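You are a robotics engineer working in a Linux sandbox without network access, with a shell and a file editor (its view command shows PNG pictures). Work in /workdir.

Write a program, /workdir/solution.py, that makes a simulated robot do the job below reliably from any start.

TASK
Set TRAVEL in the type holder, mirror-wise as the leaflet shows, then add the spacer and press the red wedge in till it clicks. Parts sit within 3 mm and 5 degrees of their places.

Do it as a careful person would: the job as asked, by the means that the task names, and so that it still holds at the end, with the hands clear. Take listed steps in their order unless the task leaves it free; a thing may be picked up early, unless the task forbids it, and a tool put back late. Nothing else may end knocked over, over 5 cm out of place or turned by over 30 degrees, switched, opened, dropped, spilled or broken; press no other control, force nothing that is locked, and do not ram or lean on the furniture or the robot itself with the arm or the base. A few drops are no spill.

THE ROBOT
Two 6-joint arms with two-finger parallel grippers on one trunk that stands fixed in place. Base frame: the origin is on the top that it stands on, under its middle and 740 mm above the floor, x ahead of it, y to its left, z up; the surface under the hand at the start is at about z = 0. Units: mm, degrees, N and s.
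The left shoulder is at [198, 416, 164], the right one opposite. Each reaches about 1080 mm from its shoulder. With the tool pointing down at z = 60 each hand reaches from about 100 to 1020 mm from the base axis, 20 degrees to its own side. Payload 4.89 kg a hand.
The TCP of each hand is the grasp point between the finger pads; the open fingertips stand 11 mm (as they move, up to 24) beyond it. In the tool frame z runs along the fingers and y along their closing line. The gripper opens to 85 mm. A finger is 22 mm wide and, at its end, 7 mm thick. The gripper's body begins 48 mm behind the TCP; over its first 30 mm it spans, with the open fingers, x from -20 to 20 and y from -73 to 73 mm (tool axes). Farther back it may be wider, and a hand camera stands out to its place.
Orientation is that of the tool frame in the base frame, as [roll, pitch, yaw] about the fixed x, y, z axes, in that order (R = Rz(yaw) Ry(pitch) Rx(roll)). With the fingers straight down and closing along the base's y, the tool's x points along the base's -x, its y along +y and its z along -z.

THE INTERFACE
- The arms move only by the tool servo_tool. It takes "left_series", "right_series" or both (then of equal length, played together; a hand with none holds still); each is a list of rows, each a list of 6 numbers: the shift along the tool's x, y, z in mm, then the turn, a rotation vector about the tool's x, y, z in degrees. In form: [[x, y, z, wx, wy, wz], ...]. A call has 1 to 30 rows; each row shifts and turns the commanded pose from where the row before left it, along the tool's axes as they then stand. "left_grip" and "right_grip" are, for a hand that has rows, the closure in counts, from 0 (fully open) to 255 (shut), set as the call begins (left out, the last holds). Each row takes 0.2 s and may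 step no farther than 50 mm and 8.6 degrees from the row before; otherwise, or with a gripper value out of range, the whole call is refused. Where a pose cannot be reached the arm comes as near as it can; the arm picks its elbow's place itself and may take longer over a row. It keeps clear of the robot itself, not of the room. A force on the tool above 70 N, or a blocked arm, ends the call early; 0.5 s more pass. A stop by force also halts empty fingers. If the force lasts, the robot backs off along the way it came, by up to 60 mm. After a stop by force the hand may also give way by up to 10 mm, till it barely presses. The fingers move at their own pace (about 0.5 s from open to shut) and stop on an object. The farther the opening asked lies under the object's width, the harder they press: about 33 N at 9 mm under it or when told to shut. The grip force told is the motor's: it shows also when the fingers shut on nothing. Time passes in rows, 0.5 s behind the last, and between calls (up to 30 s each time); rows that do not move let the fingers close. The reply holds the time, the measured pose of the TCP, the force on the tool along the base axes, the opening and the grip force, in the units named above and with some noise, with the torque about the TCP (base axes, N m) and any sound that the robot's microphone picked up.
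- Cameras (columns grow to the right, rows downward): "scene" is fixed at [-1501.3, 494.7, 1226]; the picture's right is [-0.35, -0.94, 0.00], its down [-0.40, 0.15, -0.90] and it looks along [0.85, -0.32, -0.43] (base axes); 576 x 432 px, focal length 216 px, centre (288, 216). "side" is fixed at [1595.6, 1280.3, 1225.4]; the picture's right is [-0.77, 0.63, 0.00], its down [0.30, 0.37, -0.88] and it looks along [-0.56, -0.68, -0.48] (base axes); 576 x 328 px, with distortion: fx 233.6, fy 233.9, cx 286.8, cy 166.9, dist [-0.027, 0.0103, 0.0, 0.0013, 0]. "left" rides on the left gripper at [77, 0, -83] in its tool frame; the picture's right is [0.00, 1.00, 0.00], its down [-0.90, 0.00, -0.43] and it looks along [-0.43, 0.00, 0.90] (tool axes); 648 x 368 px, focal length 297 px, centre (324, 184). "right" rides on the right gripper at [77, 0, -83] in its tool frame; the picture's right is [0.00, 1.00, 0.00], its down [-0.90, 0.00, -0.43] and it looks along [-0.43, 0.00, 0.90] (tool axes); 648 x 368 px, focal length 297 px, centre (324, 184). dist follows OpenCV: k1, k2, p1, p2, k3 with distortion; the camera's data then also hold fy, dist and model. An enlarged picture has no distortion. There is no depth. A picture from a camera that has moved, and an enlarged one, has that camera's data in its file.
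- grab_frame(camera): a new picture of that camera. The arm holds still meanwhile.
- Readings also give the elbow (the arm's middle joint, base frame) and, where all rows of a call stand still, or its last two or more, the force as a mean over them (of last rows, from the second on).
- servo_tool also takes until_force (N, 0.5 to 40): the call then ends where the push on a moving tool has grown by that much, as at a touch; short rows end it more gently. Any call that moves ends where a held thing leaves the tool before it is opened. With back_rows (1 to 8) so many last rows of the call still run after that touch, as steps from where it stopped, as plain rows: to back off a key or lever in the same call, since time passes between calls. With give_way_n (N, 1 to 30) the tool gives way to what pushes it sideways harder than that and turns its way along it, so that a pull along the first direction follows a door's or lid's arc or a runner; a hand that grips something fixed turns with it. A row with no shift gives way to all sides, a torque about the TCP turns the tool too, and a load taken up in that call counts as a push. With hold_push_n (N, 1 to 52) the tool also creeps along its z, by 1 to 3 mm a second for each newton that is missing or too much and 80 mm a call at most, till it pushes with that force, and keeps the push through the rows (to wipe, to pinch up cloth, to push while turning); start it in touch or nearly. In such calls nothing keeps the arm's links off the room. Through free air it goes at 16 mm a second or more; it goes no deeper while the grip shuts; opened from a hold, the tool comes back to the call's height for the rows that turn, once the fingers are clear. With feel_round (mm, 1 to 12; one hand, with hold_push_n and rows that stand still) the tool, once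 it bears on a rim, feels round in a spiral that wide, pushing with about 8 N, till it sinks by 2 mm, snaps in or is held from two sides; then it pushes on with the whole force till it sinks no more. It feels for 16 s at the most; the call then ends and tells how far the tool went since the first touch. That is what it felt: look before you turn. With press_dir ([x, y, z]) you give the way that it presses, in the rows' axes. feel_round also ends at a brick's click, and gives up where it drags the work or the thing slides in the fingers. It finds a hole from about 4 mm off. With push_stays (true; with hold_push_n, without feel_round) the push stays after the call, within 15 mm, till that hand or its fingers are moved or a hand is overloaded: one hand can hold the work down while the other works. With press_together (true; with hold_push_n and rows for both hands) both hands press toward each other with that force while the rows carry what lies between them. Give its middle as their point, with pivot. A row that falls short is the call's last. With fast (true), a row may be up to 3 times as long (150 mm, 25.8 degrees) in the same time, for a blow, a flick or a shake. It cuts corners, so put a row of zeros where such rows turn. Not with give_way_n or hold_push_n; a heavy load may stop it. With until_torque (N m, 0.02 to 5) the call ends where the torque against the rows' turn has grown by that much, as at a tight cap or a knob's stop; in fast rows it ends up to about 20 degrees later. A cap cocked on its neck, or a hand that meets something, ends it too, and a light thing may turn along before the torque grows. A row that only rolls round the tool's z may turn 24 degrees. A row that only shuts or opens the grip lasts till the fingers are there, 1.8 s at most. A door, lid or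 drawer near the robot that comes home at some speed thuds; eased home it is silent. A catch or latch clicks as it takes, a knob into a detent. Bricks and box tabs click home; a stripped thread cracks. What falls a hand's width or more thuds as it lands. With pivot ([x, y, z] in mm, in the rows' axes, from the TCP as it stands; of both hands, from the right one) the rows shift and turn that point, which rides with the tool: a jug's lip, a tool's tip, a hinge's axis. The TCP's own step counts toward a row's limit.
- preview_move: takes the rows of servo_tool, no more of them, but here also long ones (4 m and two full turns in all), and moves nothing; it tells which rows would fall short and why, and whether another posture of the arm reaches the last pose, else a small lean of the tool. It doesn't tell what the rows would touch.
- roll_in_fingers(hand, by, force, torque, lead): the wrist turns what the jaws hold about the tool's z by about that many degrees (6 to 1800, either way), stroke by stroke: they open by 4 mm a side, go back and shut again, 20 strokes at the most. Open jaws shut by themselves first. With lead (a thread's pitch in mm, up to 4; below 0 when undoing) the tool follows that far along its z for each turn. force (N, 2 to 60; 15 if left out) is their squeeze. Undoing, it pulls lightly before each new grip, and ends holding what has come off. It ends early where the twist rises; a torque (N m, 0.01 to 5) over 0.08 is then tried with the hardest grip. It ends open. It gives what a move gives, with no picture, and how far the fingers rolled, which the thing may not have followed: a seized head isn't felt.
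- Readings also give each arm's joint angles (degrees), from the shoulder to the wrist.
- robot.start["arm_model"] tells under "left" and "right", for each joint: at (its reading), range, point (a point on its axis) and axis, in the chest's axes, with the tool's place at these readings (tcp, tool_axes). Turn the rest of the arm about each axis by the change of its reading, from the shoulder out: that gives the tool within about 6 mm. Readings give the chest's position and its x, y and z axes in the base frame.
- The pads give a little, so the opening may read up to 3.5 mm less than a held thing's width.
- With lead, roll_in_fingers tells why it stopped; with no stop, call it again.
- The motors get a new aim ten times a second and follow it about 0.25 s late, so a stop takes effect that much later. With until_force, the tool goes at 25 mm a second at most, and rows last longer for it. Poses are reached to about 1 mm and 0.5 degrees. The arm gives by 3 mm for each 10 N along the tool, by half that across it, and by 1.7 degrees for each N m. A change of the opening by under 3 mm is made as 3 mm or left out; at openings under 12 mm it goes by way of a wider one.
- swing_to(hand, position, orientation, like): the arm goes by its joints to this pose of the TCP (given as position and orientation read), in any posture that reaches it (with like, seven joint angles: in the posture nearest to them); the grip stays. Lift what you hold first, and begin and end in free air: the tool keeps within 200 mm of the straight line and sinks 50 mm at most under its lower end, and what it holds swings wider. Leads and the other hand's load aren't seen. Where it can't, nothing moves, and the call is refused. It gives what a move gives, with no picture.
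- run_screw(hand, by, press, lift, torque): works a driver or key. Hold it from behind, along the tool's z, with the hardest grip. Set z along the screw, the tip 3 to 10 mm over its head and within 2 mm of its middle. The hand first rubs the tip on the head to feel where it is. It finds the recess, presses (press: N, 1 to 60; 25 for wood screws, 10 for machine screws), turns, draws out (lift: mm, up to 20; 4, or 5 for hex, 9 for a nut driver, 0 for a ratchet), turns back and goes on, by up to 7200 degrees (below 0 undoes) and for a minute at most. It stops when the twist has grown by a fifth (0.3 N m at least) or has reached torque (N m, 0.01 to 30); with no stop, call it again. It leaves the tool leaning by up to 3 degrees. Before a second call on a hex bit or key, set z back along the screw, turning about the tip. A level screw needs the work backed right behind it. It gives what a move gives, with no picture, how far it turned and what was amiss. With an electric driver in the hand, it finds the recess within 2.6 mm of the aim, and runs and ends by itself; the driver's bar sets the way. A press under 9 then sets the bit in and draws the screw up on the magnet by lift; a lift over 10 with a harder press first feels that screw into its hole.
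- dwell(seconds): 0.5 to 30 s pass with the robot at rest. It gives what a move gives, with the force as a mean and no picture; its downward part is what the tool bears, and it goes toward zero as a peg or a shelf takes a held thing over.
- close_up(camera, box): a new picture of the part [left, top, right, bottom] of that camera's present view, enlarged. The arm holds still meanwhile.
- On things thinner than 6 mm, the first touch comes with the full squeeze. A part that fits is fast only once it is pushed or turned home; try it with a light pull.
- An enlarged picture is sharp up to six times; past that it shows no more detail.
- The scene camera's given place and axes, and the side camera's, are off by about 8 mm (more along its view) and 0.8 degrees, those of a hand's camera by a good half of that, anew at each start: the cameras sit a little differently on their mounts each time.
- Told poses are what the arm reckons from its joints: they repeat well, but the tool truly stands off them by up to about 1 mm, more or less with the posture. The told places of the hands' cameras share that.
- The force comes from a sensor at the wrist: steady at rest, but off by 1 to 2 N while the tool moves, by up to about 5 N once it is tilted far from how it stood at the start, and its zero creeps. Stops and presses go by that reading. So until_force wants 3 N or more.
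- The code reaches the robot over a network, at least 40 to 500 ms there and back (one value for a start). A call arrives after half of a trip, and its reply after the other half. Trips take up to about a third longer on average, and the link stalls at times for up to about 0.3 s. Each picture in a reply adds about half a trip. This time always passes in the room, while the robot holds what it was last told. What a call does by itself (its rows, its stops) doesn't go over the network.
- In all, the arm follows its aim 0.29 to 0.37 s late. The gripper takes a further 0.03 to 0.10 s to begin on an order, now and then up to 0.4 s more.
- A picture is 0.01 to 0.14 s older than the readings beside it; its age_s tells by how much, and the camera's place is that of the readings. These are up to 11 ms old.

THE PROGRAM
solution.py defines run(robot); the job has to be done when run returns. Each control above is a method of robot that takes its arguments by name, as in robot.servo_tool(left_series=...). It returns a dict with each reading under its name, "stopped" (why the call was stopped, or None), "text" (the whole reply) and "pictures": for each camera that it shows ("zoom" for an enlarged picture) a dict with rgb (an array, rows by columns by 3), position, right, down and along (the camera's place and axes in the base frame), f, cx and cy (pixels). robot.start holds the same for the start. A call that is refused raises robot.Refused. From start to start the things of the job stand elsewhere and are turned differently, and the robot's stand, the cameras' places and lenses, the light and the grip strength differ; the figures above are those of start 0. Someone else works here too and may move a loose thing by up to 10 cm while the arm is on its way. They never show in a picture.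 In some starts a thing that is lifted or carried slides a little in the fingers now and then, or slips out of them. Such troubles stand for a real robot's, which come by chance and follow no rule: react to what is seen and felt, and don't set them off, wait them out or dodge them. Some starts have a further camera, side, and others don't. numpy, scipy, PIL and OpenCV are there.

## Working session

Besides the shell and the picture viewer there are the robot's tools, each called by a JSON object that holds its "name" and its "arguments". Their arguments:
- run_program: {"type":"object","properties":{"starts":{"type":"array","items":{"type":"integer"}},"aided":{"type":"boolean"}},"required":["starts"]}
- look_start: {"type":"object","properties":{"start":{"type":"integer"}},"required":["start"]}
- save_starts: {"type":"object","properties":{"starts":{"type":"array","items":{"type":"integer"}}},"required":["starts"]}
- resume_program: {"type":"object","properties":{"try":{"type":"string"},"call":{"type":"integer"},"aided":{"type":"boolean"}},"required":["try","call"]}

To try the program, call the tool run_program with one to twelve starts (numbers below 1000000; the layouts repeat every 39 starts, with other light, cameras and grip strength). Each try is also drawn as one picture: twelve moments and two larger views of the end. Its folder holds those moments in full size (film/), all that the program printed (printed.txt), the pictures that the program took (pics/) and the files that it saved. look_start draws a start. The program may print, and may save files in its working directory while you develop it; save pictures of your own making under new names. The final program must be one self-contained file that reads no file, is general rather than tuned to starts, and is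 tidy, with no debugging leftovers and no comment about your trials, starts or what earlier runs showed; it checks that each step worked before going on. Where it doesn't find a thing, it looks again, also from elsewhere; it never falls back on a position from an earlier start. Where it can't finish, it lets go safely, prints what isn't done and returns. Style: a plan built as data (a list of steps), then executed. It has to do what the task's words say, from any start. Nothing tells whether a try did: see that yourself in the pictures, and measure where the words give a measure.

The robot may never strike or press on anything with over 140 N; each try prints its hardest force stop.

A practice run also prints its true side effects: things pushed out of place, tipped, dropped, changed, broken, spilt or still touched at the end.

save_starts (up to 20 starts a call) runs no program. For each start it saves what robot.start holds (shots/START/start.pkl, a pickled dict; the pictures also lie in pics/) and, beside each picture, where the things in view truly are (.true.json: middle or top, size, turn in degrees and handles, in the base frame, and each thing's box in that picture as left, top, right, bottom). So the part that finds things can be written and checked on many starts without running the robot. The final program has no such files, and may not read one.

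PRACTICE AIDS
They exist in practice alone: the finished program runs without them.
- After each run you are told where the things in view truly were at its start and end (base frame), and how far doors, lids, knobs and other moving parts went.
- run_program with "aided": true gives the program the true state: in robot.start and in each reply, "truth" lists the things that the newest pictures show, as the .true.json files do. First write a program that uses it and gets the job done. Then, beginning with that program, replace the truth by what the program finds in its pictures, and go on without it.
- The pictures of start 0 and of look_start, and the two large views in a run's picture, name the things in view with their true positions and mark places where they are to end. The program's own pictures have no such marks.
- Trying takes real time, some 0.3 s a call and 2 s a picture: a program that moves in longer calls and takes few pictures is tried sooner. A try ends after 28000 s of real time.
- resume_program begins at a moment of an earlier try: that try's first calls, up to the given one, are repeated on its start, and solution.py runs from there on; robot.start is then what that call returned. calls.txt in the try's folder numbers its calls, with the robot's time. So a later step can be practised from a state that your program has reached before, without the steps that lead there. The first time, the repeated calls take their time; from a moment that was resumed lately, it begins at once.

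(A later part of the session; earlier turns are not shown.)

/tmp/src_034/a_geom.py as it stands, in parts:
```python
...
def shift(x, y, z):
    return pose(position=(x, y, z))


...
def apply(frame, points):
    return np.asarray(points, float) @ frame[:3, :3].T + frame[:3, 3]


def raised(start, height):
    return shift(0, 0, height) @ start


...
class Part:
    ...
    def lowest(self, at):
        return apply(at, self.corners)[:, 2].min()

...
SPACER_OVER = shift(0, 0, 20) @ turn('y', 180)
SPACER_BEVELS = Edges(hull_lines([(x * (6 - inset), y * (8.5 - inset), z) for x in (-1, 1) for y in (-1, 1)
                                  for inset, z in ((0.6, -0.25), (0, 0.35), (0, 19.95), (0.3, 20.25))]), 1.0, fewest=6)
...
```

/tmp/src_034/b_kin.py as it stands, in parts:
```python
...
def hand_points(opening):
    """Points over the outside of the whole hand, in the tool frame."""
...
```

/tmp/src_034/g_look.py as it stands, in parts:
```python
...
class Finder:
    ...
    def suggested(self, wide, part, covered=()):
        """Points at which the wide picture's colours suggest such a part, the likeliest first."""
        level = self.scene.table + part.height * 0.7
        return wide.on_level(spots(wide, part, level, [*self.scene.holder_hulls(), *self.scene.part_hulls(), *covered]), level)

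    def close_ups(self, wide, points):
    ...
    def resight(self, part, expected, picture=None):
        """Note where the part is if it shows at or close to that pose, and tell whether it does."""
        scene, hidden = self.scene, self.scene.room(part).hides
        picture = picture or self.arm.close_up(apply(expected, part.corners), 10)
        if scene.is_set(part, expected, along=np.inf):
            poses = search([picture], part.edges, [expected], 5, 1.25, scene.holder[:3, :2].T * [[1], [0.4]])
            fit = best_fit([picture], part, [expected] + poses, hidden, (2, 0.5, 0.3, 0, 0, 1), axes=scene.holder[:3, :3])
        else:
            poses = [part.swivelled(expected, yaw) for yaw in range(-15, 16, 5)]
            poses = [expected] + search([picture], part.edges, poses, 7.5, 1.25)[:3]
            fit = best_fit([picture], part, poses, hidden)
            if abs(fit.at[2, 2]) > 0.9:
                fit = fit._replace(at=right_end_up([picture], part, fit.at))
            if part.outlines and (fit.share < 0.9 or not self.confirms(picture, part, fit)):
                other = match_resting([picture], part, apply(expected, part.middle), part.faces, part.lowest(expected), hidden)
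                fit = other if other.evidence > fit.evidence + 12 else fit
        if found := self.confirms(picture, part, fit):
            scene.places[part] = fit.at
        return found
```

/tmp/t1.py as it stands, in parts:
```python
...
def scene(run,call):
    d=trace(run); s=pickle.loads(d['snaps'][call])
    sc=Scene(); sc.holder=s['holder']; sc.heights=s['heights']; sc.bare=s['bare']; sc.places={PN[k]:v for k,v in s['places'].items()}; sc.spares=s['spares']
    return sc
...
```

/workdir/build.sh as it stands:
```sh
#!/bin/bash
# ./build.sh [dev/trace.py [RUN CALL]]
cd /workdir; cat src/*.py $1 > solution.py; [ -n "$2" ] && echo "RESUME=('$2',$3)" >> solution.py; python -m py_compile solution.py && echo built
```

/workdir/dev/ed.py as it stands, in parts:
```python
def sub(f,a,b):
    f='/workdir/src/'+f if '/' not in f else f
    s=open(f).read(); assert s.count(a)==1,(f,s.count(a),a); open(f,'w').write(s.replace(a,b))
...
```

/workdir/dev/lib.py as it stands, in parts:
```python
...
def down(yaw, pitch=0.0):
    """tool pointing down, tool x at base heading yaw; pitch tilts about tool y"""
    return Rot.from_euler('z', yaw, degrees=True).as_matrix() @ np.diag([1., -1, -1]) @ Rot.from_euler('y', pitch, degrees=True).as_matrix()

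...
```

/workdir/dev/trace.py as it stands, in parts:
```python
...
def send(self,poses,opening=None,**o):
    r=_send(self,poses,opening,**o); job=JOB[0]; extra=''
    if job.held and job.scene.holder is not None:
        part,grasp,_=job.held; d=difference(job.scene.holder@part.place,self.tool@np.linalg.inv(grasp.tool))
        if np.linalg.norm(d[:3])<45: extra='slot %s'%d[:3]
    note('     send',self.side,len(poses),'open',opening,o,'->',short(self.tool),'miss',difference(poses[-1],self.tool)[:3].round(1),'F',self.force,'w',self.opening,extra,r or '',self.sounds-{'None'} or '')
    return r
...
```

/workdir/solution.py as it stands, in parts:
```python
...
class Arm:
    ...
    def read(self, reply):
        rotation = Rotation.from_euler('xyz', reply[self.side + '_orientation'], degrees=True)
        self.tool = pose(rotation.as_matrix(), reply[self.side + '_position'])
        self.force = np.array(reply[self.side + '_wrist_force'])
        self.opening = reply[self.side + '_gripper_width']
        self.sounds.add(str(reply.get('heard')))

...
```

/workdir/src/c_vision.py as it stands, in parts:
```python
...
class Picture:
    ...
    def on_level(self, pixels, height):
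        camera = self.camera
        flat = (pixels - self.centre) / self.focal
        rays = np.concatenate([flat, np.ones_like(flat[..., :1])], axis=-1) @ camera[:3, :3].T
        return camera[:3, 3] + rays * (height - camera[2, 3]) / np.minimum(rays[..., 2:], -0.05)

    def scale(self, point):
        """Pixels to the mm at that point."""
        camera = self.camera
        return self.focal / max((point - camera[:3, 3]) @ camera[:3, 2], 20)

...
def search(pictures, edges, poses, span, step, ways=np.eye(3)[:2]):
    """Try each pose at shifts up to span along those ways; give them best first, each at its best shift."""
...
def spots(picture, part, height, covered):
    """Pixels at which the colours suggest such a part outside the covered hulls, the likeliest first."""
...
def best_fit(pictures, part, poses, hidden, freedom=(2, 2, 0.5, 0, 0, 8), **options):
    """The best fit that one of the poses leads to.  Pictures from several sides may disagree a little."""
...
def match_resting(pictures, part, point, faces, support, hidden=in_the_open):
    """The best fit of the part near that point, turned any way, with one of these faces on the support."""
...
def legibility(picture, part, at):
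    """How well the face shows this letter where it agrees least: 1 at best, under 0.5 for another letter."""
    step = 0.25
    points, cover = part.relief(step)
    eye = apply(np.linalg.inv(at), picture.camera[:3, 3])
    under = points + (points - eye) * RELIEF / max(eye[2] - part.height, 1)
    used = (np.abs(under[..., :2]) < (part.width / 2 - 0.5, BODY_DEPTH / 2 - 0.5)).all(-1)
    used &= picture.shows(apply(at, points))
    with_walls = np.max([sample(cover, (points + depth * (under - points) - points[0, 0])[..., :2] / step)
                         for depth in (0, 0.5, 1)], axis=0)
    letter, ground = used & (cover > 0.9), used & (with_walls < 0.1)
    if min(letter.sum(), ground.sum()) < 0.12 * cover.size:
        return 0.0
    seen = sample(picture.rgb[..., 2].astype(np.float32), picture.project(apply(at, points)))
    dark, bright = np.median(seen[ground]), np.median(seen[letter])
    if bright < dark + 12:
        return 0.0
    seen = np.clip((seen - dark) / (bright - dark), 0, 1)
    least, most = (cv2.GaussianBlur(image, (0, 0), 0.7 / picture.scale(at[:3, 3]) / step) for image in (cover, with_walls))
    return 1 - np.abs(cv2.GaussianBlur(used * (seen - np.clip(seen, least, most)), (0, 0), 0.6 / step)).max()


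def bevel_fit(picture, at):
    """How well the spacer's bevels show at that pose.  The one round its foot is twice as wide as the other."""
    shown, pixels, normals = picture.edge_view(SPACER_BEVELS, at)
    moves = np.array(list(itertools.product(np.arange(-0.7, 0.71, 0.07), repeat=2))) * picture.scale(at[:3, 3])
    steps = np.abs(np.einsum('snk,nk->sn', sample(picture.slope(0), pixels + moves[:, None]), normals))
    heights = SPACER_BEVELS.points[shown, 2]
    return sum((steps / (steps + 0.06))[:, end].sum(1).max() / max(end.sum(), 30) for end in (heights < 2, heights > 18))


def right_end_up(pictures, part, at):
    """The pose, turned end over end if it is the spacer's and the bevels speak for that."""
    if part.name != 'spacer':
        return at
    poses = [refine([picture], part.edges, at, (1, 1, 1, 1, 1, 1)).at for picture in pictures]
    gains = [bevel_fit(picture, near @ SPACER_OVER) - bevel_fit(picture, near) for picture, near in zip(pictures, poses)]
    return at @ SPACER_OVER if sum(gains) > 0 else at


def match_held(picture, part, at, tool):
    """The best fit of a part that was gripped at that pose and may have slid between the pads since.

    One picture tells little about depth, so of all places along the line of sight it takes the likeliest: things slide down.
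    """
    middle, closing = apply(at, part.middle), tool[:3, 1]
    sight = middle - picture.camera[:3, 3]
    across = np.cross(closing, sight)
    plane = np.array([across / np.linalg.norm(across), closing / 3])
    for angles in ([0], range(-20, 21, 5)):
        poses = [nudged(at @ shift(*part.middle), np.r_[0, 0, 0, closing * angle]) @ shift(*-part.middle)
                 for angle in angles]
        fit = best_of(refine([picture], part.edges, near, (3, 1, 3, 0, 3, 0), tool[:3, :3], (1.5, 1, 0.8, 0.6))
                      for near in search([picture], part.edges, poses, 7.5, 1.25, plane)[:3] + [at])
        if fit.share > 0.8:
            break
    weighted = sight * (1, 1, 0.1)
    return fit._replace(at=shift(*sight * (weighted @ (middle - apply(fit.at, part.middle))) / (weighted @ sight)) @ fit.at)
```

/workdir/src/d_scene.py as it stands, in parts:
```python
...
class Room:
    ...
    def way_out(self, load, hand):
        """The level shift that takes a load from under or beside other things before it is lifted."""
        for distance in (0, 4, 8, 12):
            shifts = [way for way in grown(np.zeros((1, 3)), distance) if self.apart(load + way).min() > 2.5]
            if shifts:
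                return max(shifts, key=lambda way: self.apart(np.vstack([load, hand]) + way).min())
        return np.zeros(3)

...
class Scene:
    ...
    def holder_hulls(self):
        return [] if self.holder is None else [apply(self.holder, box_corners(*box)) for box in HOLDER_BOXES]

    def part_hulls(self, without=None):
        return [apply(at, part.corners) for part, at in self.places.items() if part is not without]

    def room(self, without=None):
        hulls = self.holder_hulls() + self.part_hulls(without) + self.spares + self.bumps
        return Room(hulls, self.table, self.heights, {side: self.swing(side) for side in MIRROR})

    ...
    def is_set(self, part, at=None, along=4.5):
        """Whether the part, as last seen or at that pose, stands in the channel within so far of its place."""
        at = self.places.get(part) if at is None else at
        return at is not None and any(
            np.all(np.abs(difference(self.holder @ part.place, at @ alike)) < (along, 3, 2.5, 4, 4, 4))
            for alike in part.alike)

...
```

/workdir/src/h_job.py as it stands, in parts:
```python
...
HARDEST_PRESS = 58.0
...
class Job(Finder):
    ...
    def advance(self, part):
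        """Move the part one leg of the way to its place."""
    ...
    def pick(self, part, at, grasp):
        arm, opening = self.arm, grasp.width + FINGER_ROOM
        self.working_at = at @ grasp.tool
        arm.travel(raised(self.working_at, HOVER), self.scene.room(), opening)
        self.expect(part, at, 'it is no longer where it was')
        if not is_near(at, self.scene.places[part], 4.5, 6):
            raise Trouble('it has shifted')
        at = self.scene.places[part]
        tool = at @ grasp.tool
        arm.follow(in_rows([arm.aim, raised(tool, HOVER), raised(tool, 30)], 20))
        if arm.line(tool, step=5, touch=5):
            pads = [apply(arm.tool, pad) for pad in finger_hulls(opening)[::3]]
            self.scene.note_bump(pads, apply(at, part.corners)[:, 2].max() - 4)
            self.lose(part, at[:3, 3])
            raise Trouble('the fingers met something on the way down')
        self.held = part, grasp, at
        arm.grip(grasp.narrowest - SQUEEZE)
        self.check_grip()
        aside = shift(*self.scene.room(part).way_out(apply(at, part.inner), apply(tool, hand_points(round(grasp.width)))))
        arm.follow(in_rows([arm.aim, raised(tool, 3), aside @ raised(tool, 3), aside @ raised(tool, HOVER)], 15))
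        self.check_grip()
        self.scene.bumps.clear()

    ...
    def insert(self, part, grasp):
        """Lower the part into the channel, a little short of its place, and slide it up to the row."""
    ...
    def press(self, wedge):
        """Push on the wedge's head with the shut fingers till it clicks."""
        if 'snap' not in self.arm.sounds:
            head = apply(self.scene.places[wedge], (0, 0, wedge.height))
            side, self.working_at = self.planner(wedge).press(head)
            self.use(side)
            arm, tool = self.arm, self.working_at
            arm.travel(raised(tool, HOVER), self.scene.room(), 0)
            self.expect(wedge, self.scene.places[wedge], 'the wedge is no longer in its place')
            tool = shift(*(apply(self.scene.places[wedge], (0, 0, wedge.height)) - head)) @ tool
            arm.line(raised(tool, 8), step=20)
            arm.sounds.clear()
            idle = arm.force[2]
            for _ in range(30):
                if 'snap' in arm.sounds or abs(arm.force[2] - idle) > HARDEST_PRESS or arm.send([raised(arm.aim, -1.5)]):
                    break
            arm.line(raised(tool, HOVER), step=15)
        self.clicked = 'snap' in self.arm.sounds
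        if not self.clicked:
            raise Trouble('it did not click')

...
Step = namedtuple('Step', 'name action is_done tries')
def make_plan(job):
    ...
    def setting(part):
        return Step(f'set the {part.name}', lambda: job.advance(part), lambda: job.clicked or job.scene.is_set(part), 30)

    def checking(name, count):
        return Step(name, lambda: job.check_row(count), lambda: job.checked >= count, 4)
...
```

```bash
cd /workdir; ./build.sh; awk 'length>120 {print FILENAME": "FNR": "length}' src/*.py; python -m pyflakes solution.py 2>&1 | head; python - <<'E'
import re,ast
s=open('solution.py').read()
t=ast.parse(s)
names=set()
for n in ast.walk(t):
    if isinstance(n,(ast.FunctionDef,ast.ClassDef)): names.add(n.name)
for n in t.body:
    if isinstance(n,ast.Assign):
        for x in ast.walk(n.targets[0]):
            if isinstance(x,ast.Name): names.add(x.id)
for n in sorted(names):
    if len(re.findall(r'\b'+n+r'\b',s))<2: print('unused',n)
E
cat layouts.txt | head -45; free -m; df -h /workdir | tail -1
```

```text
built
src/c_vision.py: 393: 123
src/c_vision.py: 403: 121
src/c_vision.py: 411: 121
src/c_vision.py: 418: 125
src/c_vision.py: 432: 124
src/g_look.py: 137: 127
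src/g_look.py: 208: 122
src/g_look.py: 216: 127
src/h_job.py: 103: 122
src/h_job.py: 211: 121
src/h_job.py: 254: 121
python3.13: No module named pyflakes
unused run
0 [206.9, 921.5, 343.2] [-180.0, 0.0, -179.9] [474.9, 13.0, 295.2] [180.0, 0.2, -179.9] [-0.0, -0.0, 164.1] 297.1
      brass letter t type [277.0, 689.0, 17.0] [15.0, 17.0, 24.0] -72.0
      brass letter r type [356.0, 582.0, 17.0] [16.0, 17.0, 24.0] 108.0
      brass letter a type [359.0, 715.0, 17.0] [17.0, 17.0, 24.0] 108.0
      brass letter v type [289.0, 649.0, 17.0] [16.0, 17.0, 24.0] -72.0
      brass letter e type [371.0, 675.0, 17.0] [15.0, 17.0, 24.0] -72.0
      brass letter l type [318.0, 702.0, 17.0] [14.0, 17.0, 24.0] 18.0
      steel spacer [364.0, 285.0, 10.0] [12.0, 17.0, 20.0] -24.0
      wooden palm [420.0, -163.0, 57.0] [119.0, 30.0, 85.0] -90.0
      passport cover [410.0, 85.0, 5.0] [98.0, 138.0, 9.0] -94.0
      foil order slip [535.0, 80.0, 0.0] [100.0, 65.0, 1.0] -96.0
      palm block [420.0, -168.0, 15.0] [75.0, 60.0, 29.0] -90.0
      finger block [285.0, -135.0, 10.0] [230.0, 56.0, 20.0] -90.0
      brass letter n type [330.0, 662.0, 17.0] [17.0, 17.0, 24.0] -72.0
1 [466.5, 578.2, 252.4] [180.0, 0.0, 180.0] [653.2, -281.7, 272.1] [-179.9, 0.0, -180.0] [-0.1, 0.2, 164.2] 297.1
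      brass letter t type [357.0, 439.0, 17.0] [15.0, 17.0, 24.0] -106.0
      brass letter r type [364.0, 306.0, 17.0] [16.0, 17.0, 24.0] 74.0
      brass letter a type [440.0, 415.0, 17.0] [17.0, 17.0, 24.0] 74.0
      brass letter v type [346.0, 399.0, 17.0] [16.0, 17.0, 24.0] -106.0
      brass letter e type [428.0, 375.0, 17.0] [15.0, 17.0, 24.0] -106.0
      brass letter l type [398.0, 427.0, 17.0] [14.0, 17.0, 24.0] -16.0
      brass letter n type [387.0, 387.0, 17.0] [17.0, 17.0, 24.0] -106.0
      type case [381.0, 367.0, 6.0] [205.0, 165.0, 11.0] -106.0
      brass letter f type [417.0, 335.0, 17.0] [14.0, 17.0, 24.0] -106.0
      brass letter p type [375.0, 347.0, 17.0] [13.0, 17.0, 24.0] -106.0
      brass letter w type [334.0, 358.0, 17.0] [20.0, 17.0, 24.0] 74.0
      brass letter k type [405.0, 294.0, 17.0] [18.0, 17.0, 24.0] -16.0
      brass letter y type [323.0, 318.0, 17.0] [18.0, 17.0, 24.0] -106.0
2 [206.7, 925.0, 329.4] [180.0, 0.0, -179.9] [473.7, 36.2, 263.5] [-180.0, 0.0, 180.0] [-0.1, 0.0, 164.0] 297.1
      brass letter t type [263.0, 558.0, 17.0] [15.0, 17.0, 24.0] -84.0
      brass letter r type [319.0, 437.0, 17.0] [16.0, 17.0, 24.0] 96.0
      brass letter a type [348.0, 567.0, 17.0] [17.0, 17.0, 24.0] 96.0
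      brass letter v type [267.0, 516.0, 17.0] [16.0, 17.0, 24.0] -84.0
      brass letter e type [353.0, 525.0, 17.0] [15.0, 17.0, 24.0] -84.0
      brass letter l type [305.0, 562.0, 17.0] [14.0, 17.0, 24.0] 6.0
      passport cover [410.0, -15.0, 5.0] [98.0, 138.0, 9.0] -94.0
      foil order slip [535.0, -20.0, 0.0] [100.0, 65.0, 1.0] -96.0
      wooden palm [420.0, -263.0, 57.0] [119.0, 30.0, 85.0] -90.0
      palm block [420.0, -268.0, 15.0] [75.0, 60.0, 29.0] -90.0
      foil stamp leaflet [527.0, 393.0, 133.0] [420.0, 193.0, 265.0] -89.0
      finger block [285.0, -235.0, 10.0] [230.0, 56.0, 20.0] -90.0
3 [207.9, 915.2, 304.5] [180.0, 0.1, -179.8] [474.6, 2.7, 256.8] [-180.0, -0.1, -180.0] [0.2, 0.0, 164.0] 297.1
      brass letter t type [293.0, 618.0, 17.0] [15.0, 17.0, 24.0] -79.0
      brass letter r type [359.0, 503.0, 17.0] [16.0, 17.0, 24.0] 101.0
      brass letter a type [378.0, 635.0, 17.0] [17.0, 17.0, 24.0] 101.0
               total        used        free      shared  buff/cache   available
Mem:            3984         385        3294          13         546        3598
Swap:              0           0           0
/dev/vda        252G   11G   71G  14% /
```

```bash
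cd /workdir; cat dev/ed.py; python - <<'E'
import sys; sys.path.insert(0,'dev')
from ed import sub
f='src/c_vision.py'
sub(f,"""    least, most = (cv2.GaussianBlur(image, (0, 0), 0.7 / picture.scale(at[:3, 3]) / step) for image in (cover, with_walls))
""","""    blur = 0.7 / picture.scale(at[:3, 3]) / step
    least, most = (cv2.GaussianBlur(image, (0, 0), blur) for image in (cover, with_walls))
""")
sub(f,"""    heights = SPACER_BEVELS.points[shown, 2]
    return sum((steps / (steps + 0.06))[:, end].sum(1).max() / max(end.sum(), 30) for end in (heights < 2, heights > 18))
""","""    heights, clearness = SPACER_BEVELS.points[shown, 2], steps / (steps + 0.06)
    return sum(clearness[:, end].sum(1).max() / max(end.sum(), 30) for end in (heights < 2, heights > 18))
""")
sub(f,"""    gains = [bevel_fit(picture, near @ SPACER_OVER) - bevel_fit(picture, near) for picture, near in zip(pictures, poses)]
    return at @ SPACER_OVER if sum(gains) > 0 else at
""","""    gain = sum(bevel_fit(picture, near @ SPACER_OVER) - bevel_fit(picture, near)
               for picture, near in zip(pictures, poses))
    return at @ SPACER_OVER if gain > 0 else at
""")
sub(f,"""    One picture tells little about depth, so of all places along the line of sight it takes the likeliest: things slide down.
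""","""    One picture tells little about depth, so of all places along the line of sight it takes the likeliest:
    things slide down.
""")
sub(f,"""    return fit._replace(at=shift(*sight * (weighted @ (middle - apply(fit.at, part.middle))) / (weighted @ sight)) @ fit.at)
""","""    deeper = weighted @ (middle - apply(fit.at, part.middle)) / (weighted @ sight)
    return fit._replace(at=shift(*sight * deeper) @ fit.at)
""")
f='src/g_look.py'
sub(f,"""        return wide.on_level(spots(wide, part, level, [*self.scene.holder_hulls(), *self.scene.part_hulls(), *covered]), level)
""","""        known = [*self.scene.holder_hulls(), *self.scene.part_hulls(), *covered]
        return wide.on_level(spots(wide, part, level, known), level)
""")
sub(f,"""            poses = search([picture], part.edges, [expected], 5, 1.25, scene.holder[:3, :2].T * [[1], [0.4]])
            fit = best_fit([picture], part, [expected] + poses, hidden, (2, 0.5, 0.3, 0, 0, 1), axes=scene.holder[:3, :3])
""","""            axes = scene.holder[:3, :3]
            poses = [expected] + search([picture], part.edges, [expected], 5, 1.25, axes.T[:2] * [[1], [0.4]])
            fit = best_fit([picture], part, poses, hidden, (2, 0.5, 0.3, 0, 0, 1), axes=axes)
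""")
sub(f,"""                other = match_resting([picture], part, apply(expected, part.middle), part.faces, part.lowest(expected), hidden)
""","""                middle, support = apply(expected, part.middle), part.lowest(expected)
                other = match_resting([picture], part, middle, part.faces, support, hidden)
""")
f='src/h_job.py'
sub(f,"""        aside = shift(*self.scene.room(part).way_out(apply(at, part.inner), apply(tool, hand_points(round(grasp.width)))))
""","""        hand = apply(tool, hand_points(round(grasp.width)))
        aside = shift(*self.scene.room(part).way_out(apply(at, part.inner), hand))
""")
sub(f,"""                if 'snap' in arm.sounds or abs(arm.force[2] - idle) > HARDEST_PRESS or arm.send([raised(arm.aim, -1.5)]):
                    break
""","""                is_home = 'snap' in arm.sounds
                if is_home or abs(arm.force[2] - idle) > HARDEST_PRESS or arm.send([raised(arm.aim, -1.5)]):
                    break
""")
sub(f,"""        return Step(f'set the {part.name}', lambda: job.advance(part), lambda: job.clicked or job.scene.is_set(part), 30)
""","""        return Step(f'set the {part.name}', lambda: job.advance(part),
                    lambda: job.clicked or job.scene.is_set(part), 30)
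""")
E
./build.sh dev/trace.py; awk 'length>120 {print FILENAME": "FNR": "length}' src/*.py; rm -rf runs/035_start40/trace.pkl
```

```text
def sub(f,a,b):
    f='/workdir/src/'+f if '/' not in f else f
    s=open(f).read(); assert s.count(a)==1,(f,s.count(a),a); open(f,'w').write(s.replace(a,b))
def between(f,a,b,new):
    f='/workdir/src/'+f if '/' not in f else f
    s=open(f).read(); assert s.count(a)==1,(f,s.count(a),a); i=s.index(a); j=s.index(b,i+1) if b else len(s); open(f,'w').write(s[:i]+new+s[j:])
built
```

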